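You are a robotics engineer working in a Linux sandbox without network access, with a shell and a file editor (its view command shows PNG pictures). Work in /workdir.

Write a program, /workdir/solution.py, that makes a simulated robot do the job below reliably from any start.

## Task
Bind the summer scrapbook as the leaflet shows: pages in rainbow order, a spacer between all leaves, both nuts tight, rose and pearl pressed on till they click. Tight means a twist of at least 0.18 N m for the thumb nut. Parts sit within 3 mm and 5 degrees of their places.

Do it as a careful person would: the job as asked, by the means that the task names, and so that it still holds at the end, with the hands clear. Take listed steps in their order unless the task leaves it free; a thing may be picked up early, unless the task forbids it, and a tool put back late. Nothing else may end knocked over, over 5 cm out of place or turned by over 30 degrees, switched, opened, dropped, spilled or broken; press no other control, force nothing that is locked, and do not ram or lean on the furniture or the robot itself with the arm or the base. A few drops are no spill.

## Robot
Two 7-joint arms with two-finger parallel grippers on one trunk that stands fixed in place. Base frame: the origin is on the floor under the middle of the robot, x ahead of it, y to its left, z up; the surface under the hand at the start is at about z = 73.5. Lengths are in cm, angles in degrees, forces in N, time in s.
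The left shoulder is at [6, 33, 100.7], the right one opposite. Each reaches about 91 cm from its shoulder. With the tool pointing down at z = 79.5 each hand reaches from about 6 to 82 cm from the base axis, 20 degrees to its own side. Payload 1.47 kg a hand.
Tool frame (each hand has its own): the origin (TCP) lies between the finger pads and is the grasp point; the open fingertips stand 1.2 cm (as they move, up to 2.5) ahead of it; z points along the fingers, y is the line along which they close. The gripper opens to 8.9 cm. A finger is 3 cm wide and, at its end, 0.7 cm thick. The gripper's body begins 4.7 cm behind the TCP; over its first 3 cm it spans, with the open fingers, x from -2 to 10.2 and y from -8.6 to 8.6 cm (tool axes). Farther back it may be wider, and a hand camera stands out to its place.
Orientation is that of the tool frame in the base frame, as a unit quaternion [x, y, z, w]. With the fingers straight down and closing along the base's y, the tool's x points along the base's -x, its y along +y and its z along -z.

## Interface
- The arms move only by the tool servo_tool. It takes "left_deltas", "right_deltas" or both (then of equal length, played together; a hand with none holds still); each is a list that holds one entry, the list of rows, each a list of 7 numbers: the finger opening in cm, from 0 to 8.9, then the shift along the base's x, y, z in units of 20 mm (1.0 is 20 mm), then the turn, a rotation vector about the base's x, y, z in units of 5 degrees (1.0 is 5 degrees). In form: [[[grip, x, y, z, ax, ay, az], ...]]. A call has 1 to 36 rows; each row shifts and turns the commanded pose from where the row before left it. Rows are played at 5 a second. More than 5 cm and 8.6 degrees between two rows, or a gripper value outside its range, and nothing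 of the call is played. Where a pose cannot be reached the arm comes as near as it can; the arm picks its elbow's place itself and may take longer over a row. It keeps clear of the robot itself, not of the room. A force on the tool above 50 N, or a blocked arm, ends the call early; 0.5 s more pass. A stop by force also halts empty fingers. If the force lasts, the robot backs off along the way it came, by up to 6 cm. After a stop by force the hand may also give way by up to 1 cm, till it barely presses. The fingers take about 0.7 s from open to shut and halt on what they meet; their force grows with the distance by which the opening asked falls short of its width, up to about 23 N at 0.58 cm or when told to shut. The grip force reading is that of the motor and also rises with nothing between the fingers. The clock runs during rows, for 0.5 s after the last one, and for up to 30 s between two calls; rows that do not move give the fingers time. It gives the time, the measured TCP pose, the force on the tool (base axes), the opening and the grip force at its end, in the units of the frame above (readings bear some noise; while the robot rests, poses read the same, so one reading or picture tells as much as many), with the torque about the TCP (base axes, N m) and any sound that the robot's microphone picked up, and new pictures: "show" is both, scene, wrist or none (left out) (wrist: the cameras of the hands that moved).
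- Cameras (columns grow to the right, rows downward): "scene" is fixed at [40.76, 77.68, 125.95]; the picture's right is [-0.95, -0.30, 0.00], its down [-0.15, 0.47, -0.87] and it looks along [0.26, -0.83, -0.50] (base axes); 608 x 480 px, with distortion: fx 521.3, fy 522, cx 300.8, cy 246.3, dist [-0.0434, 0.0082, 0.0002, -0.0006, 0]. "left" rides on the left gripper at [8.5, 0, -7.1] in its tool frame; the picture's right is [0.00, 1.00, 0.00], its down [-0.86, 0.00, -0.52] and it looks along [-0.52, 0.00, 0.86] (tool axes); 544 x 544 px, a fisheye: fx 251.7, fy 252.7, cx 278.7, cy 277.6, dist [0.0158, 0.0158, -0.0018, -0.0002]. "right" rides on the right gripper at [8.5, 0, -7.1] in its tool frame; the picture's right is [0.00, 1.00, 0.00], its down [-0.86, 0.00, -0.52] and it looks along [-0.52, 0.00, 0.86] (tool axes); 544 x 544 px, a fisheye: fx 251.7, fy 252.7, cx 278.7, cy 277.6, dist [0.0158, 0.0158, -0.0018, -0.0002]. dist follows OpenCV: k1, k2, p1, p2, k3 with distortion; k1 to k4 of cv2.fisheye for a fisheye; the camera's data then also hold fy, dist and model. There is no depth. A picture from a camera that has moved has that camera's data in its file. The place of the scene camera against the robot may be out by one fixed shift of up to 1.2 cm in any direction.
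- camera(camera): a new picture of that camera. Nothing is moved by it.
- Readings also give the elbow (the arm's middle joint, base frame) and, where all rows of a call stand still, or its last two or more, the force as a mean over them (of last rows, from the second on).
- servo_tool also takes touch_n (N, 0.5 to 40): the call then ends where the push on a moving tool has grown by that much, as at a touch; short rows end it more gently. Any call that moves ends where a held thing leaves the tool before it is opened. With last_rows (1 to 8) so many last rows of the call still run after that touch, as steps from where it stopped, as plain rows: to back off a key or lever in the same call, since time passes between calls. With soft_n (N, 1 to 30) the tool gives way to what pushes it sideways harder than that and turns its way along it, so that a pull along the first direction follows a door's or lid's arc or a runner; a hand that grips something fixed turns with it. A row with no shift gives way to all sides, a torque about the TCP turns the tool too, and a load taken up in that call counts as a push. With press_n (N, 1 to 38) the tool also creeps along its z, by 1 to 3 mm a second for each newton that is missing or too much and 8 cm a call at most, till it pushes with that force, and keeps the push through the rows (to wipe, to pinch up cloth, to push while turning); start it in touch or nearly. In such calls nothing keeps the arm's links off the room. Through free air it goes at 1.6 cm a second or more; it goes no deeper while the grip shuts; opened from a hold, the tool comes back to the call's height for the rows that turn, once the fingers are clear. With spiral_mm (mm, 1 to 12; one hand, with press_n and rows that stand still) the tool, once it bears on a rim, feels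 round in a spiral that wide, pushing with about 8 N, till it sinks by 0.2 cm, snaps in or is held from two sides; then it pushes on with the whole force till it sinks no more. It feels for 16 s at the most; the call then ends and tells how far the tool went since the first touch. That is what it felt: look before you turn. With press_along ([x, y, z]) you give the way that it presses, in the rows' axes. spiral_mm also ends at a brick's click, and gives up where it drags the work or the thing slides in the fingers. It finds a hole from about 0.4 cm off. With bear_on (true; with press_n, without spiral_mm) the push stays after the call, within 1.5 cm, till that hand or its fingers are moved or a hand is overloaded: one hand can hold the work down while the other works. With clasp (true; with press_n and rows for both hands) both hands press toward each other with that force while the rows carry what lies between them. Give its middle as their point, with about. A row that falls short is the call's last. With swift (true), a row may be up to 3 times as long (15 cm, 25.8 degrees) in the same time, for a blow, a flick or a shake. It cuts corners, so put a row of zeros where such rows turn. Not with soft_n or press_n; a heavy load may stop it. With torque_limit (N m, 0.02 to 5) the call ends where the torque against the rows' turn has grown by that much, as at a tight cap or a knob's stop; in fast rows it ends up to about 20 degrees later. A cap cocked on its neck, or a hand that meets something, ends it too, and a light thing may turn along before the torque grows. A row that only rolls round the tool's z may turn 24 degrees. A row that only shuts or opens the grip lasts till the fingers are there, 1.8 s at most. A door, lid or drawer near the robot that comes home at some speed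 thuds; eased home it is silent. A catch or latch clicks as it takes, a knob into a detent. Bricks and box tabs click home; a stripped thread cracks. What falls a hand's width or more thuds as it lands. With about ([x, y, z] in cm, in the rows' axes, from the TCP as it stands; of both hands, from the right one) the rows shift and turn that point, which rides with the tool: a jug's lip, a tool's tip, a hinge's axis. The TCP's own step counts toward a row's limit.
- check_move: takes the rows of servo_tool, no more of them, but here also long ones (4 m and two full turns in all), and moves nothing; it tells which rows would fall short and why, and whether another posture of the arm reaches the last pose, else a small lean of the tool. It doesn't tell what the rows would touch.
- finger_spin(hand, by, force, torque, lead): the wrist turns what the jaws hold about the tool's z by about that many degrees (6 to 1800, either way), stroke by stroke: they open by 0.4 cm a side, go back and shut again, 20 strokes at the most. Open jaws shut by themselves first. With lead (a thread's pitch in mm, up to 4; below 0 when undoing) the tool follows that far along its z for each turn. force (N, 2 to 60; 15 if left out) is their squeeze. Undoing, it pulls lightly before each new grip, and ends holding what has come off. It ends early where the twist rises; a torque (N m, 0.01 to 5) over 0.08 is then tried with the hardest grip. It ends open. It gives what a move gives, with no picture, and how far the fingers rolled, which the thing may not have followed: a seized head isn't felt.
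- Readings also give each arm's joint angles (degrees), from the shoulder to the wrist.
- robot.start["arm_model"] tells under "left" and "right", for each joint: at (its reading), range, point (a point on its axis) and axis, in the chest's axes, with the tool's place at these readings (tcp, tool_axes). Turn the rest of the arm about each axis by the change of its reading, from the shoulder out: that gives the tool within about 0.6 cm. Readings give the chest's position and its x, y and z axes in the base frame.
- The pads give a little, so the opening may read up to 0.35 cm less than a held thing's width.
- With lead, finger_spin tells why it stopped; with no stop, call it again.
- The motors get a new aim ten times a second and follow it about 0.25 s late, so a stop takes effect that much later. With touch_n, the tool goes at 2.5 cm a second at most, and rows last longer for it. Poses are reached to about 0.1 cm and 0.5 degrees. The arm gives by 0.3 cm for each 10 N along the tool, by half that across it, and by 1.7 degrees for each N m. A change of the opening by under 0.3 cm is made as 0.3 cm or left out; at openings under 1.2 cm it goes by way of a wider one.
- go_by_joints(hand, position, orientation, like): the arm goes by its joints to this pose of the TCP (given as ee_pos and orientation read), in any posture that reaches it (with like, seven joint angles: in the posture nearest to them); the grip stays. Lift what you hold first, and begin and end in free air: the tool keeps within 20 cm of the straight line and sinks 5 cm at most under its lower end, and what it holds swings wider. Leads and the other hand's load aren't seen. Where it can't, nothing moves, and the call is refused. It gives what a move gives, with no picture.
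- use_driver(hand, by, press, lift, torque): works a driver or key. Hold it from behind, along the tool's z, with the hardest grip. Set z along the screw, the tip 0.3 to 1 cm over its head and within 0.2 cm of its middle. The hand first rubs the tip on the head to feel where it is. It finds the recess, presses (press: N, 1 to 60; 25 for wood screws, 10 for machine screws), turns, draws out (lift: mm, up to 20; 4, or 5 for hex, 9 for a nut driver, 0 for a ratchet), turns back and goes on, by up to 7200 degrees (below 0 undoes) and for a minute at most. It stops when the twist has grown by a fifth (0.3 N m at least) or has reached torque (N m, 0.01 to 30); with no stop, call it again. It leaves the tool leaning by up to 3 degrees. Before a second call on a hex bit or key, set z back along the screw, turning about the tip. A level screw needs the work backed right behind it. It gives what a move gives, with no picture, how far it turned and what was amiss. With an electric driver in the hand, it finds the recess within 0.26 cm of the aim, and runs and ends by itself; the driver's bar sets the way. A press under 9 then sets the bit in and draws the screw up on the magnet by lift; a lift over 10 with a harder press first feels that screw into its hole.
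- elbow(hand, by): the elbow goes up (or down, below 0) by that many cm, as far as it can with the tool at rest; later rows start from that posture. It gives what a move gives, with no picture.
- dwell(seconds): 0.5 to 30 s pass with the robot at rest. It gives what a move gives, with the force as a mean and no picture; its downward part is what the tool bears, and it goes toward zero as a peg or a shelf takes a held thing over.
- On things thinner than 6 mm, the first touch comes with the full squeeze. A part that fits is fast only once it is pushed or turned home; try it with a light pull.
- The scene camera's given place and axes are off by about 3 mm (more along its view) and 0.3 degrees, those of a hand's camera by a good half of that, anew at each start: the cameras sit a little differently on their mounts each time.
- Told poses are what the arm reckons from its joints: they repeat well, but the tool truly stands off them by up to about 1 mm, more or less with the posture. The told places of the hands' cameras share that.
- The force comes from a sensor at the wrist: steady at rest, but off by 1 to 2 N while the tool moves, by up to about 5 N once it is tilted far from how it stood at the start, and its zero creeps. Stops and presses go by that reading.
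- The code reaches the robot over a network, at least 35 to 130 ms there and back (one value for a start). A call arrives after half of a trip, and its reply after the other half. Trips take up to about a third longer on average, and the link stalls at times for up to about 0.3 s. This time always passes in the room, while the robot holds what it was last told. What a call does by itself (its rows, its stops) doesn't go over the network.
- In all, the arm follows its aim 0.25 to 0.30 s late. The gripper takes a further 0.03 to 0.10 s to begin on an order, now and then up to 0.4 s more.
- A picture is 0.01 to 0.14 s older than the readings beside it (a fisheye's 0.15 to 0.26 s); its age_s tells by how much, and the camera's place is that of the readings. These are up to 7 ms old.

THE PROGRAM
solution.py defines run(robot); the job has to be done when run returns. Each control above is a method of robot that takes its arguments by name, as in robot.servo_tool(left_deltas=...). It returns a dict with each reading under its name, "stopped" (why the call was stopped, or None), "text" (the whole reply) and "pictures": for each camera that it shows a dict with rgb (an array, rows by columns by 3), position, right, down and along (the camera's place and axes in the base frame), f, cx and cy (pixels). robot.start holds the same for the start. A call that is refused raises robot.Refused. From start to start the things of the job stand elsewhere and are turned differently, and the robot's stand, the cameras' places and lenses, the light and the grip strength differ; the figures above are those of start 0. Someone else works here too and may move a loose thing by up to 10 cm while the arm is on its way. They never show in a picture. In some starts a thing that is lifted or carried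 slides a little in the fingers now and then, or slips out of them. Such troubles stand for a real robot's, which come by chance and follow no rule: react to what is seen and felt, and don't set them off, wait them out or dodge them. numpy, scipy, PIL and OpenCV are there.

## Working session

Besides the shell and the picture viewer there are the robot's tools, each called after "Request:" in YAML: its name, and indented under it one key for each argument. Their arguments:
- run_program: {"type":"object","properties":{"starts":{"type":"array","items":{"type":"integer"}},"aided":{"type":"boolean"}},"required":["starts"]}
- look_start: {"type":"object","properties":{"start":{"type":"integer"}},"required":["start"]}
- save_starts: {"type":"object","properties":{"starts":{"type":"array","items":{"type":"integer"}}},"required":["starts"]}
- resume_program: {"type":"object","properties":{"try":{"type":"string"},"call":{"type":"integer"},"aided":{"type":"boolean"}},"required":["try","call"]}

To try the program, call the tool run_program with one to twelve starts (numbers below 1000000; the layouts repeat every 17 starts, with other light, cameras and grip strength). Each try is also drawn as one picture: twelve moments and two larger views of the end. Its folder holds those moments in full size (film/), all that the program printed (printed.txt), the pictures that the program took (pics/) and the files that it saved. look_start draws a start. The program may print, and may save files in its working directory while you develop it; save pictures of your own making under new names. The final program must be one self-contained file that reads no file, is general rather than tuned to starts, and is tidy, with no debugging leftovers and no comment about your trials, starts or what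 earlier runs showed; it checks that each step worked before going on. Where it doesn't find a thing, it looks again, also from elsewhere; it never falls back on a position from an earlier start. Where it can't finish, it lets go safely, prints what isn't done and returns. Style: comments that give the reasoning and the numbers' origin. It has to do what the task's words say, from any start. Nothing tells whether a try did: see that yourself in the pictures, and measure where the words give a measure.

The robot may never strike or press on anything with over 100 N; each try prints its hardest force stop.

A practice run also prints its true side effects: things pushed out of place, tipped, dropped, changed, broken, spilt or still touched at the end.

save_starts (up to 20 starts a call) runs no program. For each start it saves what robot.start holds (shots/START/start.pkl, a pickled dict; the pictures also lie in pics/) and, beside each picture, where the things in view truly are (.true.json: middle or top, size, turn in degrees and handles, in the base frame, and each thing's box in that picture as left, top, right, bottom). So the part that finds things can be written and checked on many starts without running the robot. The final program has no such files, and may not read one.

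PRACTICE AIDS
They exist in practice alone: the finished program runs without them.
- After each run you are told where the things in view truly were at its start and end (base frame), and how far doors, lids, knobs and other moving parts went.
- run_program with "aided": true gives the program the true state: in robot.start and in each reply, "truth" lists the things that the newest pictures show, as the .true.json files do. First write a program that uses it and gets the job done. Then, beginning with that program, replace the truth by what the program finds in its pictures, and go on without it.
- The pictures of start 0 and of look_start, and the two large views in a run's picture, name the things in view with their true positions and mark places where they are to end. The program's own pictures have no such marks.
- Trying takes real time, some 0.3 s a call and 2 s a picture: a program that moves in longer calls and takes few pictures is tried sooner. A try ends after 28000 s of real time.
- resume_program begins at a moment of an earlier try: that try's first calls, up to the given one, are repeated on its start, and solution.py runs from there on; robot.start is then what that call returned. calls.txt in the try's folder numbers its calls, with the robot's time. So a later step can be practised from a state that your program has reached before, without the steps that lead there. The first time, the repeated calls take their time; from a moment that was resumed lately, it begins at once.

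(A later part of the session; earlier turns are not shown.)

```bash
cd /workdir/dev && cat build.sh && wc -l src/* && cat src/65_pick.py
```

```text
#!/bin/bash
# build.sh [pure | extra files...]
cd /workdir
if [ "$1" = pure ]; then cat dev/src/*.py > solution.py; else cat dev/src/*.py dev/hooks.py "$@" > solution.py; fi
python -m py_compile solution.py && rm -rf __pycache__ && wc -l solution.py
   11 src/05_head.py
  123 src/10_geometry.py
   40 src/15_gripper.py
  233 src/20_parts.py
  372 src/30_vision.py
  133 src/40_arm.py
  245 src/50_bench.py
  163 src/60_hold.py
  178 src/65_pick.py
  137 src/70_bind.py
  151 src/75_fasten.py
   25 src/85_run.py
 1811 total
# ---------------------------------------------------------------------------
# Picking up and putting down.
# ---------------------------------------------------------------------------

def at_rest(sighting):
    """The part's pose, rid of what is likelier an error of the fit; None if it has to be laid anew."""
    shape, frame = sighting.shape, sighting.frame
    if isinstance(shape, Flat):
        return levelled(frame) if tilt_of(frame) < 3 else frame
    # With bare mat all round, a round part has nothing to lean on.
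    bare = bare_share(circle(24) * (shape.radius + 0.4) + sighting.middle, sighting.views) > 0.95
    if tilt_of(frame) > (35 if bare else 8) or abs(sighting.middle[2] - shape.middle[2] - MAT_Z) > 0.3:
        return None
    return Sighting(shape, at_height(pose(sighting.middle), MAT_Z), sighting.views, (1, 1) + (0.001,) * 4, 0.3).frame


def push_clear(bench, sighting):
    """Pushes a part that leaves the fingers no room 3 cm out into the open, with the shut fingertips."""
    shape, middle, pushes = sighting.shape, sighting.middle, []
    base, cloud = inverse(sighting.frame) @ pose(middle), apply(sighting.frame, shape.cloud) - middle
    # A round part may go any way, also along the book; a flat one goes square to its sides.
    square, step = (bench.book, 30) if isinstance(shape, Round) else (sighting.frame, 90)
    headings = yaw_of(square) + np.arange(0, 360, step)
    ways = np.array([facing(heading)[:, 0] for heading in headings])
    stances = [(0, -0.8), (180, 0.8), *itertools.product((-90, 90), (0, -1.1, 1.1))]  # edge on, or with a finger's back
    for heading, way in zip(headings, ways):
        behind = way * ((cloud @ way).min() - 1.2) + UP * (cloud[:, 2].min() + 0.1)
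        holds = [Hold(arm, shape, (behind, heading + side, 0.0), lean, slide, base)
                 for arm, lean, (side, slide) in itertools.product(bench.arms, range(-30, 31, 10), stances)]
        track = np.vstack([apply(sighting.frame, shape.face) + k * way for k in np.arange(0, 5, 0.3)])
        track = track[((track - middle) @ ways.T > (cloud @ ways.T).max(0) + 0.3).any(1)]
        end = middle + 3.5 * way
        cost = obstruction(sighting, track) + 3 * max(0.0, 14 - norm(end - apply(bench.book, BACK.middle)))
        cost += 2 * CRAMPED * sum(norm(end - earlier) < 1 for earlier in bench.pushes)
        pushes.append(cheapest(bench, sighting, holds, [(cost, shifted(sighting.frame, 3.5 * way))]))
    hold = min(filter(None, pushes), key=lambda h: h.cost, default=None)
    if hold is None:
        raise Setback(f"the {shape.name} lies out of reach")
    arm, tool, shift = hold.arm, hold.tool_for(sighting.frame), (hold.goal - sighting.frame)[:3, 3]
    arm.opening, bench.failed = 0, []
    bench.pushes.append(middle + shift)  # should this push not help, the next goes another way
    bench.traces[shape].append(middle + shift)
    bench.go_over(arm, raised(tool))
    if arm.feel(shifted(tool, 1.5 * UP), step=0.5) or arm.feel(tool):
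        arm.move(shifted(arm.aim, 0.1 * UP))
    arm.follow(arm.way([shifted(arm.aim, shift)], 0.3), touch_n=5)
    arm.move(raised(arm.aim))


def fetch(bench, seat):
    """Finds a loose part for this seat and takes it. Gives False if the part lay so that it had
    to be laid anew first: tipped over, cramped, or out of reach of the hand that can seat it."""
    def arm_for_lead(lead):
        hold = direct_hold(bench, lead, seat)
        return hold.arm if hold else bench.nearest_arm(lead.middle)

    sighting = first_found(bench.searches(seat.shape, arm_for_lead), seat.shape)
    frame, hold = at_rest(sighting), None
    if sum(apart(tool, pose(sighting.middle)) < 4 for tool in bench.failed) > 2:
        push_clear(bench, sighting)
        return False
    if frame is not None:
        sighting.frame = frame
        hold = direct_hold(bench, sighting, seat)
    if hold is None or hold.cramped:
        other = righting_hold(bench, sighting)
        if other and (hold is None or other.cost + 30 < hold.cost):
            other.rest = other.goal
            pick_up(bench, sighting, other)
            let_go(bench)
            return False
    if hold is None:
        push_clear(bench, sighting)
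        return False
    ordinary = tilt_of(frame) < 3 and sighting.bottom < MAT_Z + 2
    hold.rest = frame if ordinary else shifted(levelled(frame), free_spot(bench, sighting) - sighting.middle)
    pick_up(bench, sighting, hold)
    return True


def last_look(bench, sighting, arm):
    """The part's pose as seen from just over it, for somebody may have moved it meanwhile."""
    shape, view = sighting.shape, bench.look(arm)
    checks = (Sighting(shape, sighting.frame, [view], (1, 1, 0.1, 1, 1, 3), reach) for reach in (0.25, 0.6))
    if any(check.support > 0.55 and norm(check.middle - sighting.middle) < 0.8 for check in checks):
        if isinstance(shape, Flat):
            return at_rest(Sighting(shape, sighting.frame, [*sighting.views, view], shape.spreads, 0.4))
    elif norm(bench.doubted - sighting.middle) > 0.5:
        # If it is then found at the same place again, it only shows badly from here.
        bench.doubted = sighting.middle
        raise Setback(f"the {shape.name} has moved")
    return sighting.frame


def pick_up(bench, sighting, hold):
    """Takes the part and lifts it to travelling height."""
    shape, arm, tool = hold.shape, hold.arm, hold.tool_for(sighting.frame)
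    back_off = sighting.frame[:3, :3] @ hold.back_off
    leads = bench.leads.setdefault(shape, [])
    leads.insert(0, sighting)
    arm.opening = min(hold.width + PLAY, WIDEST)
    with bench.trying(tool):
        bench.go_over(arm, above(shifted(tool, back_off)))
        if arm.feel(shifted(tool, back_off), step=0.5):
            raise Setback(f"something is in the way over the {shape.name}")
    source = last_look(bench, sighting, arm)
    tool = hold.tool_for(source)
    with bench.trying(tool):
        arm.follow(arm.way([shifted(tool, back_off), tool], 0.15), touch_n=3)
        if (arm.tool - tool)[:3, 3] @ unit(back_off) > hold.slack:
            raise Setback(f"the fingers do not get down beside the {shape.name}")
        bench.hold = hold
        arm.grip(hold.width - SQUEEZE)
        if not hold.firm:
            raise Setback(f"the fingers missed the {shape.name}")
    leads.remove(sighting)
    hold.held = inverse(arm.tool) @ source
    hold.held[1, 3] -= apply(hold.held, hold.spot)[1]  # the jaws have centred it
    # A part that leans is levelled only once it is clear of everything.
    top = raised(hold.tool_for(levelled(source)) if tilt_of(source) < 20 else arm.aim)
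    arm.move(shifted(arm.aim, 0.5 * UP), shifted(arm.aim, 2 * UP), bench.within_reach(arm, top, 0.3))


def remeasure(hold, view):
    """Follows a part that has slid between the pads. They keep it square to their closing line."""
    if not hold.firm:
        raise Setback(f"the {hold.shape.name} slipped out of the fingers")
    if hold.shape in (ROSE, PEARL):
        return  # half hidden, their soft outlines tell less than the pick did
    # Mostly it has not moved; a wider search has to fit clearly better to be believed.
    refine = 0.25 if isinstance(hold.shape, Flat) and not hold.measured else 0.002
    best = None
    for spread, swing, reach in ((refine, 0.2, 0.25), (0.3, 1, 0.3), (0.6, 5, 0.6), (1.2, 15, 1.2)):
        spreads = (spread, min(spread, 0.2), spread, min(spread, 0.3), swing, min(spread, 0.3))
        sighting = Sighting(hold.shape, hold.held, [view.from_tool()], spreads, reach)
        if best is None or sighting.support > best.support + 0.1:
            best = sighting
    if best.support < 0.5:
        raise Setback(f"the {hold.shape.name} does not show in the fingers")
    hold.held, hold.measured = best.frame, True


def release(bench):
    """Opens only a little, for the parts on the cover stand close together."""
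    hold, bench.hold = bench.hold, None
    bench.traces[hold.shape].append(apply(hold.arm.tool @ hold.held, hold.shape.middle))
    hold.arm.grip(hold.width + 0.6)
    hold.arm.move(shifted(hold.arm.aim, UP), above(shifted(hold.arm.aim, UP)))


def let_go(bench):
    """Takes what the hand still carries to its resting place, lowers it until it touches, and lets go."""
    hold = bench.hold
    if hold is None:
        return
    if hold.firm and hold.rest is not None:
        arm, tool = hold.arm, hold.tool_for(hold.rest)
        # Should the hand not get there, the part is put down where it is.
        with contextlib.suppress(Setback):
            bench.go_over(arm, pose(above(arm.aim)[:3, 3], tool[:3, :3]))
            arm.move(raised(tool))
        with contextlib.suppress(Setback):
            if hold.firm and not arm.feel(at_height(arm.aim, tool[2, 3] + 2), step=0.4):
                arm.feel(at_height(arm.aim, tool[2, 3] - 2))
    release(bench)


@contextlib.contextmanager
def attempt(bench):
    """A stretch of work that a setback ends early, and with an empty hand."""
    try:
        yield
    except Setback as setback:
        print(setback)
        with contextlib.suppress(Setback):
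            let_go(bench)
```

```bash
cd /workdir/dev && cat src/05_head.py src/10_geometry.py src/15_gripper.py src/20_parts.py
```

```text
"""Binds the summer scrapbook.

Onto the back cover's two posts go a spacer and a page in turn, red to violet, then a last spacer,
the front cover, the binding bar and the two thumb nuts. The nuts are turned tight, and the rose
and the pearl are pressed onto the cover's pegs until they click.

Everything is found with the hand cameras, by fitting the parts' known outlines to the pictures.
Each part is looked at once more in its seat before the next is fetched. One that was moved or has
slipped out of the fingers is searched for, stood upright if need be, and taken again.
"""

import collections
import contextlib
import copy
import functools
import itertools

import cv2
import numpy as np
from scipy.spatial.transform import Rotation

# ---------------------------------------------------------------------------
# Geometry. Poses are 4 x 4 matrices; lengths are in cm, angles in degrees.
# ---------------------------------------------------------------------------

UP = np.array([0.0, 0.0, 1.0])


def norm(v):
    return float(np.linalg.norm(v))


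def unit(v):
    v = np.asarray(v, float)
    return v / (np.linalg.norm(v, axis=-1, keepdims=True) + 1e-12)


def turn(vector):
    """The rotation matrix of a rotation vector."""
    return Rotation.from_rotvec(np.asarray(vector, float), degrees=True).as_matrix()


def turn_vector(matrix):
    return Rotation.from_matrix(matrix).as_rotvec(degrees=True)


def turn_between(a, b):
    """The shortest rotation vector that takes direction a to direction b."""
    axis = np.cross(a, b)
    return unit(axis) * np.degrees(np.arctan2(norm(axis), np.dot(a, b)))


def pose(position=(0, 0, 0), axes=np.eye(3)):
    result = np.eye(4)
    result[:3, :3], result[:3, 3] = axes, position
    return result


def inverse(frame):
    return pose(-frame[:3, :3].T @ frame[:3, 3], frame[:3, :3].T)


def apply(frame, points):
    return np.asarray(points, float) @ frame[:3, :3].T + frame[:3, 3]


def shifted(frame, shift):
    return pose(frame[:3, 3] + shift, frame[:3, :3])


def at_height(frame, z):
    return shifted(frame, UP * (z - frame[2, 3]))


def nudged(frame, step):
    """The frame shifted by step[:3] and turned about its own origin by step[3:6]."""
    return pose(frame[:3, 3] + step[:3], turn(step[3:6]) @ frame[:3, :3])


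def spun(frame, angle):
    """The frame turned about its own z."""
    return frame @ pose(axes=turn(angle * UP))


def difference(a, b):
    """The step that nudges frame a to frame b."""
    return np.append(b[:3, 3] - a[:3, 3], turn_vector(b[:3, :3] @ a[:3, :3].T))


def tilt_of(frame):
    return float(np.degrees(np.arccos(np.clip(frame[2, 2], -1, 1))))


def levelled(frame):
    return pose(frame[:3, 3], turn(turn_between(frame[:3, 2], UP)) @ frame[:3, :3])


def yaw_of(frame):
    return float(np.degrees(np.arctan2(frame[1, 0], frame[0, 0])))


def apart(a, b):
    """The distance between two frames as seen from above."""
    return norm(a[:2, 3] - b[:2, 3])


def circle(count):
    angle = np.arange(count) * 2 * np.pi / count
    return np.stack([np.cos(angle), np.sin(angle), 0 * angle], 1)


def box_points(xs, ys, zs, step):
    """A grid of points that fills a box, its corners included."""
    spans = [np.linspace(a, b, int(np.ceil(abs(b - a) / step)) + 1) for a, b in (xs, ys, zs)]
    return np.stack(np.meshgrid(*spans), -1).reshape(-1, 3)


def within(points, box):
    """Which points lie inside a box, given by its range along each axis."""
    low, high = np.transpose(box)
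    return ((points > low) & (points < high)).all(-1)


def overlap(boxes, frame, others):
    """How deep any of the boxes reaches into any of the others, which are given in `frame`; below 0
    they are apart. Two boxes that are apart are so along an edge of one, or across an edge of each."""
    axes = frame[:3, :3].T
    ways = np.vstack([np.eye(3), axes, *np.cross(np.eye(3)[:, None], axes)])
    ways = unit(ways[np.linalg.norm(ways, axis=1) > 0.01]).T
    distances = abs((np.mean(boxes, 2)[:, None] - apply(frame, np.mean(others, 2))) @ ways)
    widths = (np.ptp(boxes, 2) @ abs(ways))[:, None] + np.ptp(others, 2) @ abs(axes @ ways)
    return (widths / 2 - distances).min(2).max()


# ---------------------------------------------------------------------------
# The gripper. Its heading is the compass direction of the tool's x, the camera's side.
# ---------------------------------------------------------------------------

WIDEST = 8.9
FINGER_HALF_WIDTH = 1.5
# Boxes (x, y, z ranges in the tool's frame) round the gripper's body, the camera on its stalk and the wrist.
WRIST_BOXES = [((-2, 2.1), (-8.6, 8.6), (-14, -4.7)), ((2, 10.5), (-3, 3), (-14, -4.7)),
               ((-5, 5), (-5, 5), (-30, -12))]
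WRIST_CORNERS = np.vstack([box_points(*box, 20) for box in WRIST_BOXES])
STEEPEST = 55  # the tool's largest tilt; beyond it the wrist comes down on the table


def finger_reach(gap):
    """How far the fingertips stand ahead of the TCP: they swing on 5.5 cm links."""
    return np.sqrt(5.5 ** 2 - ((gap - 1.75) / 2) ** 2) - 3.0


def gripper_boxes(gap):
    """Boxes round the palm and round each finger's tip, shank and links."""
    tip, half = finger_reach(gap), gap / 2
    boxes = [((-2, 2.1), (-9, 9), (-5.2, -4.6))]
    for side in (-1, 1):
        boxes += [((-1.6, 1.6), sorted((side * (half - 0.1), side * (half + 1.0))), (tip - 2, tip + 0.1)),
                  ((-1.6, 1.6), sorted((side * (half - 0.1), side * (half + 1.7))), (tip - 4, tip - 1.4)),
                  ((-1.9, 1.9), sorted((side * (half - 0.1), side * (half + 4.5))), (-5, tip - 3.8))]
    return boxes


def facing(heading, lean=0.0):
    """Tool axes with the fingers down, their tips leaning toward the heading."""
    return turn(UP * heading) @ turn([0, -lean, 0]) @ np.diag([1.0, -1.0, -1.0])


def attitude(tool):
    """The tool's lean (a level rotation vector, x and y) and its heading."""
    lean = turn_between(-UP, tool[:3, 2])
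    return np.array([lean[0], lean[1], yaw_of(turn(-lean) @ tool[:3, :3])])


# ---------------------------------------------------------------------------
# The kit. Sizes were measured on the parts with the hand cameras.
# ---------------------------------------------------------------------------

POST_SPAN = 6.0      # between the two posts, and between the holes of every flat part
HOLE_RADIUS = 0.32
POST_RADIUS = 0.26
POST_HEIGHT = 7.05   # over the back cover's face
THREAD_LENGTH = 1.2  # the thinner end of a post; the shaft under it makes a ledge
TABLE_Z = 73.5       # as given; heights are measured from here on
MAT_Z = TABLE_Z + 0.9
MAT_EDGE = 13.0      # from the book's middle line to the mat's far edge

# Colours as (ln R/G, ln B/G) against the grey mat, which cancels light and colour cast; then how
# much each varies in strength (with gloss and shade) and in hue.
PAINTS = {
    "red": (0.78, -0.05, 0.25, 0.085), "orange": (0.43, -0.51, 0.20, 0.075),
    "yellow": (0.12, -0.57, 0.20, 0.075), "green": (-0.35, -0.48, 0.20, 0.075),
    "blue": (-0.24, 0.30, 0.14, 0.06), "violet": (0.20, 0.31, 0.14, 0.06),
    "teal": (-0.23, -0.05, 0.095, 0.05), "tan": (0.25, -0.31, 0.075, 0.06),
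    "brass": (0.21, -0.77, 0.22, 0.10), "rose": (0.52, 0.115, 0.15, 0.08),
    "pearl": (0.07, -0.155, 0.055, 0.04), "white": (0.05, -0.06, 0.055, 0.04),
}


def likeness(tint, paint):
    """How well tints (two colour ratios and the brightness against the mat) suit a paint, 0 to 1."""
    *target, strength, hue = PAINTS[paint]
    # Shade washes a colour out, to half its strength at half the mat's brightness.
    along, miss = unit(target), tint[..., :2] / np.clip(1.07 + 0.7 * tint[..., 2:], 0.5, 1) - target
    like = np.exp(-0.5 * ((miss @ along / strength) ** 2 + (miss @ [-along[1], along[0]] / hue) ** 2))
    if paint in ("white", "pearl"):
        like = like * np.clip((tint[..., 2] - 0.1) / 0.25, 0, 1)
    return like


def rectangle_edges(xs, ys, z, spare):
    """Points and outward normals along a rectangle, leaving out `spare` at the corners."""
    points, normals = [], []
    for end, sign in ((0, -1), (1, 1)):
        along_y = box_points((xs[end],) * 2, (ys[0] + spare, ys[1] - spare), (z, z), 0.25)
        along_x = box_points((xs[0] + spare, xs[1] - spare), (ys[end],) * 2, (z, z), 0.25)
        points += [along_y, along_x]
        normals += [np.tile([sign, 0.0, 0.0], (len(along_y), 1)), np.tile([0.0, sign, 0.0], (len(along_x), 1))]
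    return np.vstack(points), np.vstack(normals)


class Flat:
    """A strip or a leaf. Its origin lies on its upper face midway between the holes, x runs
    through the holes and y points to the spine. A leaf bears a raised block (photo or title)."""

    spreads = (1, 1, 1, 3, 3, 5)

    def __init__(self, name, paint, width, ys, thickness, block=None, corner=0.25):
        self.name, self.paint, self.thickness, self.block = name, paint, thickness, block
        self.xs, self.ys = (-width / 2, width / 2), ys
        self.zs = (-thickness, block[2] if block else 0.0)
        self.middle = np.array([0.0, np.mean(ys), 0.0])
        self.radius = norm([width / 2, (ys[1] - ys[0]) / 2])
        self.cloud = box_points(self.xs, ys, self.zs, 20)
        self.yaws = np.arange(0, 360 if block else 180, 5)
        rim = circle(20)
        self.rims = [(*rectangle_edges(self.xs, ys, 0, corner), thickness, paint)]
        self.halo = self.rims[0][0] + 0.6 * self.rims[0][1]
        self.rims += [(rim * HOLE_RADIUS + [x, 0, 0], -rim, 0.0, paint) for x in (-POST_SPAN / 2, POST_SPAN / 2)]
        if block:
            self.rims.append((*rectangle_edges(*block, 0.25), block[2], "white"))
        face = box_points((0.3 - width / 2, width / 2 - 0.3), (ys[0] + 0.3, ys[1] - 0.3), (0, 0), 0.5)
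        bare = np.hypot(abs(face[:, 0]) - POST_SPAN / 2, face[:, 1]) > 0.6
        if block:
            bare &= ((abs(face[:, 0] - np.mean(block[0])) > np.ptp(block[0]) / 2 + 0.5)
                     | (abs(face[:, 1] - np.mean(block[1])) > np.ptp(block[1]) / 2 + 0.5))
        self.face = face[bare]
        # Where it can be held: (lowest place of the fingertips, heading of the tool, width).
        # The rounded fingertips ride over so low a wall unless they reach down to its foot.
        if block:
            # A leaf is wider than the jaws open, so it is held by its block.
            spot = (np.mean(block[0]), np.mean(block[1]), 0)
            self.holds = [(spot, heading, np.ptp(block[heading % 180 == 0])) for heading in (0, 90, 180, 270)]
        else:
            self.holds = [((0, 0, -0.62), heading, np.ptp(ys)) for heading in (0, 180)]

    def on_posts(self):
        """The same part without its holes, which the posts hide."""
        part = copy.copy(self)
        part.rims = self.rims[:1] + self.rims[3:]
        return part

    def postures(self, frame):
        """The poses that a rough one may stand for: a leaf turned round, or a strip rolled."""
        centre = pose(self.middle)
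        others = ([0, 0, 90], [0, 0, 180], [0, 0, 270]) if self.block else ([45, 0, 0], [90, 0, 0], [135, 0, 0])
        return [frame] + [frame @ centre @ pose(axes=turn(other)) @ inverse(centre) for other in others]

    def outlines(self, eye):
        """The edges as seen from `eye`: points, tangents, outward normals, visible wall, paint."""
        elevation = unit(eye - self.middle)[2]
        if abs(elevation) < 0.55:
            # So nearly edge on, neither holes nor block show. The two ends are judged on their own.
            outline = silhouette(box_points(self.xs, self.ys, (-self.thickness, 0), 20), eye, 0.2)
            x = outline[0][:, 0] / (self.xs[1] - 0.5)
            for part in (abs(x) <= 1, x < -1, x > 1):
                yield *(some[part] for some in outline), np.zeros(part.sum()), self.paint
            return
        for points, normals, wall, paint in self.rims[:3 if elevation < 0 else 4]:
            facing = np.sum((eye - points) * normals, 1) > 0
            yield points - self.thickness * UP * (elevation < 0), np.cross(UP, normals), normals, wall * facing, paint


def silhouette(points, eye, step):
    """The outline of a convex cloud as seen from `eye`: points, tangents and outward normals."""
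    ahead = unit(points.mean(0) - eye)
    across = unit(np.cross(ahead, [0.83, 0.55, 0.09]))
    rays = points - eye
    flat = np.stack([rays @ across, rays @ np.cross(ahead, across)], 1) / (rays @ ahead)[:, None]
    order = cv2.convexHull((flat * 1000).astype(np.float32), returnPoints=False)[:, 0]
    order = np.append(order, order[0])
    lengths = np.linalg.norm(np.diff(flat[order], axis=0), axis=1) * norm(points.mean(0) - eye)
    run = np.append(0, np.cumsum(lengths))
    stops = np.arange(0, run[-1], step)

    def along(s):
        return np.stack([np.interp(s % run[-1], run, points[order, i]) for i in range(3)], 1)

    outline = along(stops)
    tangents = unit(along(stops + step / 2) - along(stops - step / 2))
    normals = unit(np.cross(tangents, outline - eye))
    normals *= np.sign(np.sum(normals * (outline - points.mean(0)), 1))[:, None]
    return outline, tangents, normals


class Round:
    """A nut or an ornament; its origin is the middle of its foot. It is given by rings (radius,
    height): those of its body, of a band that stands out from the side, and of the edges on its
    two ends, where a bore's radius is below 0. Seen from above, all under `crown` is lost in shade."""

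    block = None
    yaws = (0,)
    spreads = (1, 1, 0.5, 0.1, 0.1, 0.01)

    def __init__(self, name, paint, body, band=(), foot=(), top=(), crown=0.0):
        self.name, self.paint, self.foot, self.top, self.crown = name, paint, foot, top, crown
        self.radius = max(r for r, _ in body)
        self.xs = self.ys = (-self.radius, self.radius)
        self.zs = (0.0, body[-1][1])
        self.middle = UP * self.zs[1] / 2
        self.solids = [np.vstack([circle(48) * r + UP * z for r, z in rings]) for rings in (body, band) if rings]
        self.cloud = np.vstack(self.solids)
        self.face = np.vstack([circle(12) * self.radius * k for k in (0.4, 0.7)]) + UP * 0.75 * self.zs[1]
        self.halo = circle(24) * (self.radius + 0.6) + self.middle
        self.holds = [((0, 0, 0.25), heading, 2 * self.radius) for heading in range(0, 360, 15)]

    def on_posts(self):
        return self

    def postures(self, frame):
        """Upright, leaning, on its side and upside down, which its colour alone does not tell apart."""
        tips = [[0, 0, 0], *(30 * circle(6)), *(90 * circle(10)), *(150 * circle(4)), [180, 0, 0]]
        return [pose(apply(frame, self.middle), turn(tip)) @ pose(-self.middle) for tip in tips]

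    def outlines(self, eye):
        rim, elevation = circle(40), unit(eye - self.middle)[2]
        end = () if abs(elevation) < 0.35 else self.top if elevation > 0 else self.foot
        for radius, z in end:
            yield rim * radius + UP * z, np.cross(UP, rim), rim, np.zeros(len(rim)), self.paint
        for solid in self.solids[:0 if end else 1 if abs(elevation) > 0.25 else 2]:
            points, tangents, normals = silhouette(solid[solid[:, 2] >= self.crown * (elevation > 0.6)], eye, 0.12)
            yield points, tangents, normals, np.zeros(len(points)), self.paint


class Posts:
    """What shows of the two posts over a stack that is `covered` high, in the back cover's frame."""

    def __init__(self, covered):
        self.covered, self.xs = covered, (-POST_SPAN / 2, POST_SPAN / 2)
        self.middle = UP * (covered + POST_HEIGHT) / 2
        rings = ((POST_RADIUS, covered - 1), (POST_RADIUS, POST_HEIGHT - 0.08), (POST_RADIUS - 0.07, POST_HEIGHT))
        self.cloud = np.vstack([circle(32) * r + UP * z for r, z in rings])

    def outlines(self, eye):
        for x in self.xs:
            points, tangents, normals = silhouette(self.cloud + [x, 0, 0], eye, 0.05)
            shows = points[:, 2] > self.covered + 0.2
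            yield points[shows], tangents[shows], normals[shows], np.zeros(shows.sum()), "brass"


PHOTO = ((-2.6, 2.6), (-10.4, -3.4), 0.6)
BACK = Flat("back cover", "teal", 10.4, (-12.2, 1.2), 0.3, PHOTO).on_posts()
FRONT = Flat("front cover", "teal", 10.4, (-12.2, 1.2), 0.3, ((0.4, 4.0), (-10.3, -4.0), 0.6))
PAGES = [Flat(paint + " page", paint, 9.8, (-11.5, 0.9), 0.2, PHOTO)
         for paint in ("red", "orange", "yellow", "green", "blue", "violet")]
SPACER = Flat("spacer", "tan", 9.2, (-0.8, 0.8), 0.6, corner=0.15)
BAR = Flat("binding bar", "brass", 9.2, (-0.8, 0.8), 0.4, corner=0.5)
NUT = Round("thumb nut", "brass", ((1.26, 0.3), (1.26, 1.4)), band=((0.66, 0), (0.66, 0.3)),
            foot=((1.26, 0.3), (-0.29, 0), (0.66, 0)), top=((1.26, 1.4), (-0.29, 1.4)))
ROSE = Round("rose", "rose", ((1.16, 0), (1.16, 0.7), (1.26, 1.15), (0.7, 1.55)), band=((1.16, 0), (1.16, 0.75)),
             foot=((1.16, 0), (-0.27, 0)))
PEARL = Round("pearl", "pearl", ((1.17, 0), (1.17, 0.9), (1.0, 1.25), (0.6, 1.48), (0.05, 1.58)),
              foot=((1.16, 0), (-0.27, 0)), crown=0.7)
PEG = Round("peg", "brass", ((0.2, 0), (0.2, 1.0)), top=((0.2, 1.0),))


class Seat:
    """Where a part belongs, in the back cover's frame, and how it may be turned there. The part
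    meets the ends of its posts or its peg `entry` over that place and is safely on them at `safe`.
    The landmark, at its own place, is what shows best where they stand."""

    def __init__(self, shape, place, turns, entry, safe, landmark, landmark_place):
        self.shape, self.place, self.turns, self.entry, self.safe = shape, pose(place), turns, entry, safe
        self.landmark, self.landmark_place = landmark, pose(landmark_place)


def leaflet_order():
    """The seats in the order of the leaflet's pictures, from the back cover up."""
    height, any_turn = 0.0, range(0, 360, 15)
    for shape in [part for leaf in PAGES + [FRONT] for part in (SPACER, leaf)] + [BAR]:
        entry = POST_HEIGHT - height
        # Safe is past the ledge; the fingertips reach under the thin bar, though, and stop it sooner.
        safe = 0.4 if shape is BAR else max(entry - THREAD_LENGTH - 0.4, 0.2)
        yield Seat(shape, (0, 0, height + shape.thickness), (0,) if shape.block else (0, 180),
                   entry, safe, Posts(height), (0, 0, 0))
        height += shape.thickness
    # A nut takes the thread with 0.35 cm of the post inside it. The first hides an end of the bar,
    # so it serves as the second's landmark itself.
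    far, near = ((x, 0, POST_HEIGHT - 0.35) for x in (POST_SPAN / 2, -POST_SPAN / 2))
    yield Seat(NUT, far, any_turn, 0.45, 0.05, BAR.on_posts(), (0, 0, height))
    yield Seat(NUT, near, any_turn, 0.45, 0.05, NUT, far)
    # The rose goes on the front cover's peg next to the spine, the pearl on the outer one.
    for shape, y in ((ROSE, -5.07), (PEARL, -9.42)):
        place = (-2.8, y, height - BAR.thickness)
        yield Seat(shape, place, any_turn, PEG.zs[1] + 0.3, 0.6, PEG, place)
```

```bash
cd /workdir/dev && cat src/40_arm.py src/50_bench.py
```

```text
# ---------------------------------------------------------------------------
# Moving one arm.
# ---------------------------------------------------------------------------

GIVE = 0.015  # of the arm across the tool, in cm for each newton, as given
FELL_SHORT = "it fell short"


class Setback(Exception):
    """A step went wrong in a way that another attempt may put right."""


class Missing(Exception):
    """A part is nowhere on the bench, so the book cannot be finished."""


def path(start, end, step):
    """Poses from start to end, at most `step` cm and 8 degrees apart. The heading never passes
    through 180 degrees, where the wrist's last joint has its stop."""
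    first, change = attitude(start), attitude(end) - attitude(start)
    shift = end[:3, 3] - start[:3, 3]
    count = int(np.ceil(max(norm(shift) / step, (norm(change[:2]) + abs(change[2])) / 8, 1) - 1e-6))
    poses = []
    for share in np.arange(1, count + 1) / count:
        x, y, heading = first + share * change
        poses.append(pose(start[:3, 3] + share * shift, turn([x, y, 0]) @ facing(heading)))
    return poses


class Arm:
    """Rows add to the pose last commanded, so the arm keeps that pose as its `aim`."""

    def __init__(self, robot, side):
        self.robot, self.side, self.reply = robot, side, robot.start
        self.offset = np.zeros(3)  # from where the arm reckons to be to where it is
        self.sign = 1 if side == "left" else -1
        self.shoulder = np.add(robot.start["chest position"], robot.start["arm_model"][side]["point"][0])
        self.home = pose([40, 52 * self.sign, TABLE_Z + 26], facing(0))
        self.aim, self.opening = self.tool, min(self.gap, WIDEST)
        self.mount, self.grey, self.parked, self.clicks = np.eye(4), None, False, 0

    @property
    def tool(self):
        return pose(self.reading("ee_pos") + self.offset, Rotation.from_quat(self.reading("orientation")).as_matrix())

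    @property
    def gap(self):
        return self.reading("finger_gap")

    @property
    def force(self):
        return np.array(self.reading("wrist_force"))

    def reading(self, name):
        return self.reply[f"{self.side}_{name}"]

    def bearing(self, point):
        return float(np.degrees(np.arctan2(point[1] - self.shoulder[1], point[0] - self.shoulder[0])))

    def spare_reach(self, tool):
        """How much farther the arm could stretch. From the arm's model: the wrist lies 24.7 cm
        behind the TCP and 7.6 cm beside the tool's axis, at most 64.9 cm from the shoulder."""
        stretch = tool[:3, 3] - 24.7 * tool[:3, 2] - self.shoulder
        along = stretch @ tool[:3, 2]
        return 64.9 - np.hypot(along, norm(stretch - along * tool[:3, 2]) - 7.6)

    def wrist_turn(self, tool):
        """How far the wrist's last joint is from the middle of its range."""
        return abs(yaw_of(tool) - self.bearing(tool[:3, 3]))

    def command(self, control, **arguments):
        try:
            self.reply = getattr(self.robot, control)(**arguments)
        except self.robot.Refused as refusal:
            raise Setback(f"the {self.side} arm refused a move: {refusal}") from refusal
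        self.clicks += any(sound in str(self.reply.get("heard")) for sound in ("snap", "click"))

    def park(self):
        """Out of the other arm's way, and in the posture that has every joint near mid-range."""
        self.command("go_by_joints", hand=self.side, position=self.home[:3, 3].tolist(), like=[0, 0, 0, 120, 0, 60, 0],
                     orientation=Rotation.from_matrix(self.home[:3, :3]).as_quat().tolist())
        self.aim, self.parked = self.tool, True

    def follow(self, poses, **options):
        """Plays one row for each pose. Gives the reason if the tool did not get to the last."""
        self.parked = False
        for first in range(0, len(poses), 36):
            rows, aim = [], self.aim
            for target in poses[first:first + 36]:
                # The robot rounds each row to 0.01 cm and degrees; left to it, that would add up.
                step = np.round(difference(aim, target), 2)
                rows.append([float(self.opening), *(step / [2, 2, 2, 5, 5, 5]).tolist()])
                aim = nudged(aim, step)
            self.command("servo_tool", **{self.side + "_deltas": [rows]}, **options)
            short = norm(difference(aim, self.tool) / [1, 1, 1, 8, 8, 8]) > 0.5
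            self.aim = self.tool if self.reply["stopped"] or short or "press_n" in options else aim
            if self.reply["stopped"] or short:
                return self.reply["stopped"] or FELL_SHORT
        return None

    def way(self, targets, step):
        return [p for start, end in zip([self.aim, *targets], targets) for p in path(start, end, step)]

    def move(self, *targets, step=3.0):
        """Through free air. The two still rows let the arm settle before a picture is taken."""
        stopped = self.follow(self.way(targets, step) + [targets[-1]] * 2)
        if stopped == FELL_SHORT and norm(difference(self.tool, targets[-1])[:3]) < 2:
            # An aim that was read off while something pushed the hand aside is wrong by that much.
            stopped = self.follow(self.way(targets[-1:], step) + [targets[-1]] * 2)
        if stopped:
            raise Setback(f"the {self.side} hand did not arrive: {stopped}")
        # Part of the miss is chance and part is a lasting offset, which this takes out by degrees.
        self.aim = nudged(self.aim, 0.5 * difference(self.aim, self.tool))

    def feel(self, target, step=0.1):
        """Toward the target until the tool touches something; 3 N lies just over the sensor's noise."""
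        stopped = self.follow(self.way([target], step), touch_n=3)
        if stopped and "left the tool" in stopped:
            raise Setback(f"the part slipped out of the {self.side} hand")
        return bool(stopped)

    def grip(self, opening):
        self.opening = float(np.clip(opening, 0, WIDEST))
        self.follow([self.aim] * 2)

    def look(self):
        picture = self.robot.camera(camera=self.side)["pictures"][self.side]
        picture = dict(picture, position=picture["position"] + self.offset)
        view = View(picture, self.tool, self.gap, self.mount, self.grey)
        self.grey = view.grey[:2]
        return view


# ---------------------------------------------------------------------------
# The bench: where things lie, and how to get a hand over them.
# ---------------------------------------------------------------------------

# Fingertips travel at this height: 2.5 cm over the posts, the tallest thing on the mat.
TRAVEL_Z = MAT_Z + BACK.thickness + POST_HEIGHT + 2.5
CAMERA_PLACE = (8.5, 0, -7.1)  # in the tool's frame, as given


def raised(tool):
    """The same pose at travelling height."""
    return at_height(tool, TRAVEL_Z + 2.5)


def above(tool):
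    """The same pose, no lower than at travelling height."""
    return max(tool, raised(tool), key=lambda frame: frame[2, 3])


def first_found(sightings, shape):
    for sighting in sightings:
        if sighting:
            return sighting
    raise Missing(f"no loose {shape.name} is to be seen")


class Bench:
    """Both arms, and what they know of the parts and of the book."""

    def __init__(self, robot):
        self.arms = [Arm(robot, "left"), Arm(robot, "right")]
        self.overview, self.leads = [], {}  # pictures of the whole mat; the loose parts in them, by kind
        self.traces = collections.defaultdict(list)  # where parts of each kind have gone astray
        self.hold, self.failed = None, []  # the present hold; the tool's poses in picks that failed
        self.pushes = []  # the places toward which the present part has been pushed
        self.doubted = np.zeros(3)  # where a part last failed to show from close by
        self.book, self.filled = None, []  # the back cover's frame; the seats that have their parts
        self.turns = collections.Counter()  # how far the nut in each seat has been turned

    @property
    def height(self):
        """Of the stack on the back cover."""
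        return sum(seat.shape.thickness for seat in self.filled if isinstance(seat.shape, Flat))

    @property
    def uppermost(self):
        """The book's uppermost leaf and its place."""
        return ([(BACK, np.eye(4))] + [(s.shape.on_posts(), s.place) for s in self.filled if s.shape.block])[-1]

    @property
    def bulk(self):
        """Boxes round the stack, the posts and what is fastened on top. The fingertips may touch the
        stack's upper face, so its box ends a little under that."""
        columns = [((x, 0, 0), POST_RADIUS, POST_HEIGHT) for x in (-POST_SPAN / 2, POST_SPAN / 2)]
        columns += [(s.place[:3, 3], s.shape.radius, s.shape.zs[1]) for s in self.filled if isinstance(s.shape, Round)]
        half = np.array([-0.8, 0.8])  # of a square that stands for a circle of radius 1
        return [(BACK.xs, BACK.ys, (-2, self.height - 0.6))] + [(x + radius * half, y + radius * half, (z, z + height))
                                                                for (x, y, z), radius, height in columns]

    @property
    def clicks(self):
        return sum(arm.clicks for arm in self.arms)

    @contextlib.contextmanager
    def trying(self, tool):
        """Notes a pose of the tool that leads to a setback, so that the next attempt takes another."""
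        self.failed.append(tool)
        yield
        self.failed.pop()

    def go_over(self, arm, tool, step=4.5):
        """Up, then across. Only one arm at a time is over the mat."""
        for other in self.arms:
            if other is not arm:
                self.send_home(other)
        lifts = [raised(arm.aim)] if arm.aim[2, 3] < raised(arm.aim)[2, 3] - 0.3 else []
        try:
            arm.move(*lifts, tool, step=step)
        except Setback as setback:
            if FELL_SHORT not in str(setback) or self.hold:
                raise
            # A joint may have wound up against its stop, which parking undoes.
            self.send_home(arm)
            arm.move(tool, step=step)

    def send_home(self, arm):
        if not arm.parked:
            arm.follow(arm.way([above(arm.aim), arm.home], 4.5))
            arm.park()

    def nearest_arm(self, point):
        return min(self.arms, key=lambda arm: norm(arm.shoulder - point))

    def arm_for(self, point):
        """The arm that is over the mat already, or else the nearer one."""
        return next((arm for arm in self.arms if not arm.parked), self.nearest_arm(point))

    def survey(self, shift=(0, 0)):
        """Pictures from 30 cm up, in a row along the mat, which has the book near its middle."""
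        middle = 0.0 if self.book is None else apply(self.book, BACK.middle)[1]
        self.overview, self.leads = [], {}
        for y in middle + shift[1] + np.array([13, 38, -13, -38]):
            station = np.array([62 + shift[0], y, TABLE_Z + 24])
            arm = self.nearest_arm(station)
            arm.opening = WIDEST
            self.go_over(arm, self.within_reach(arm, pose(station, facing(0))))
            self.overview.append(arm.look())

    @staticmethod
    def within_reach(arm, tool, spare=1.0):
        while arm.spare_reach(tool) < spare:
            tool = shifted(tool, 0.5 * unit((arm.shoulder - tool[:3, 3]) * [1, 1, 0]))
        return tool

    def in_book(self, shape, frame):
        """Whether a part at this pose would be one of those that are bound already."""
        if shape not in (SPACER, NUT):
            return False
        x, y, z = apply(inverse(self.book) @ frame, shape.middle)
        if shape is NUT:
            return any(seat.shape is NUT and norm(seat.place[:2, 3] - [x, y]) < 1.5 for seat in self.filled)
        return np.hypot(x, y) < 1.5 and z < self.height + 0.15

    def spot(self, shape, view, centre, half, levels=(1.0,)):
        """The loose parts of a kind in a view, tried at these heights over the mat."""
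        found = []
        for level in levels:
            for guess in likely_poses(shape, view, centre, half, MAT_Z + level, 2 if shape.block else 6):
                sighting = recognise(shape, guess, view)
                if sighting and not self.in_book(shape, sighting.frame):
                    found.append(sighting)
        return found

    def all_leads(self, shape):
        """Such parts as the overview shows; when they run out it looks anew, also from elsewhere."""
        for shift in (None, (0, 0), (-8, -12), (4, 12)):
            if shift:
                self.survey(shift)
            if shape not in self.leads:
                self.leads[shape] = self.read_overview(shape, (1.0, 0.0, 2.5, 4.0, 5.5) if shift else (1.0,))
            while self.leads[shape]:
                yield self.leads[shape].pop(0)

    def read_overview(self, shape, levels):
        found = [s for view in self.overview
                 for s in self.spot(shape, view, view.camera[:3, 3] - [3, 0, 0], 23, levels)]
        leads = []
        # Look-alikes, such as the rails under the pages, reach less than half of a real part's merit.
        for sighting in sorted(found, key=lambda s: -s.merit):
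            if all(apart(sighting.frame, s.frame) > 1.5 and sighting.merit > 0.55 * s.merit for s in leads):
                leads.append(sighting)
        # Parts that are alike are taken from left to right, which spares changes of arm.
        return sorted(leads, key=lambda s: -s.middle[1]) if shape in (SPACER, NUT) else leads

    def look(self, arm):
        view = arm.look()
        view.roof = None if self.book is None else self.book @ self.uppermost[1]
        return view

    def look_down(self, arm, point, lean=0):
        """A picture from straight over a point, as nearly as the arm's reach allows."""
        axes = facing(np.clip(arm.bearing(point), -30, 30), lean)
        arm.opening = WIDEST
        self.go_over(arm, self.within_reach(arm, raised(pose(point - axes @ CAMERA_PLACE, axes))))
        return self.look(arm)

    def inspect(self, arm, lead):
        """A close look at a part that lies flat. If somebody has moved it, it lies within 10 cm."""
        for _ in range(3):
            view = self.look_down(arm, lead.middle)
            sighting = recognise(lead.shape, lead.frame, view)
            if sighting and not self.in_book(lead.shape, sighting.frame):
                return sighting
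            nearby = self.spot(lead.shape, view, lead.middle, 12, (1.0, 0.0))
            if not nearby:
                break
            lead = min(nearby, key=lambda s: norm(s.middle - lead.middle))
        return None

    def look_round(self, arm, point):
        """Pictures from over a point and from four sides. The camera looks back toward the
        fingers, so from the near side it has to lean."""
        return [self.look_down(arm, point + np.array([x, y, 0]), lean)
                for x, y, lean in ((2, 0, 0), (10, 0, 0), (2, 10, 0), (-9, 0, 25), (2, -10, 0))]

    def search_near(self, arm, shape, point):
        """A loose part within 13 cm of a point, however it has come to rest, or None."""
        views = self.look_round(arm, point)
        cells = box_points(point[0] + [-13, 13], point[1] + [-13, 13], (TABLE_Z + 0.5, TRAVEL_Z), 0.6)
        level = [s.frame for s in self.spot(shape, views[0], point, 13)]
        # Of several spacers the one nearest to the book comes first, for it may be in the way there.
        first = apply(self.book, BACK.middle) if shape is SPACER else point
        found = []
        for rough in sorted([*level, *rough_poses(shape, views, cells)], key=lambda frame: apart(frame, pose(first))):
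            sighting = None if self.in_book(shape, rough) else identify(shape, rough, views)
            if sighting and not self.in_book(shape, sighting.frame):
                found.append(sighting)
                if sighting.support > 0.85 and sighting.merit > 0.32:
                    break
        best = max(found, key=lambda s: s.support + s.merit, default=None)
        if best and apart(pose(best.middle), pose(point)) > 4:
            return identify(shape, best.frame, self.look_round(arm, best.middle))
        return best

    def searches(self, shape, arm_for_lead):
        """Ever wider searches for a loose part; each gives a sighting or None."""
        traces = self.traces[shape]
        while traces:
            yield self.search_near(self.nearest_arm(traces[-1]), shape, traces[-1])
            traces.pop()
        for lead in self.all_leads(shape):
            arm = arm_for_lead(lead)
            # One picture does not tell whether a round part stands upright, nor how high.
            if isinstance(shape, Flat) and tilt_of(lead.frame) < 10:
                yield self.inspect(arm, lead)
            yield self.search_near(arm, shape, lead.middle)
        for y, x in itertools.product((0, 22, 44, -22, -44), (50, 72)):
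            point = np.array([x, apply(self.book, BACK.middle)[1] + y, MAT_Z])
            yield self.search_near(self.nearest_arm(point), shape, point)

    def calibrate(self, arm, pages):
        """Finds how the camera really sits, by viewing the nearest pages with the hand turned and leaned."""
        anchor = min(pages, key=lambda s: norm(s.middle - arm.shoulder * [1, 0.6, 1])).middle
        views = []
        for heading, lean in ((-100, 0), (0, 0), (0, 30), (100, 25), (100, 0)):
            self.go_over(arm, shifted(raised(pose(anchor, facing(heading, lean))), 2 * UP))
            views.append(arm.look())
        arm.mount = camera_mount([s for s in pages if norm(s.middle - anchor) < 18], views)

    def get_ready(self):
        for arm in self.arms:
            arm.park()
        self.survey()
        pages = [lead for page in PAGES for lead in self.read_overview(page, (1.0,))[:1]]
        pages = pages or [first_found(self.all_leads(PAGES[0]), PAGES[0])]
        for arm in self.arms[::-1]:
            self.calibrate(arm, pages)
            back = first_found((self.inspect(arm, lead) for lead in self.all_leads(BACK)), BACK)
            self.leads[BACK].insert(0, back)
            # An arm's reckoning can be 3 mm off, so each is set by the back cover, 4 mm over the mat.
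            self.book = at_height(levelled(back.frame), MAT_Z + 0.4) if self.book is None else self.book
            arm.offset = apply(self.book, BACK.middle) - back.middle
            arm.aim = shifted(arm.aim, arm.offset)
```

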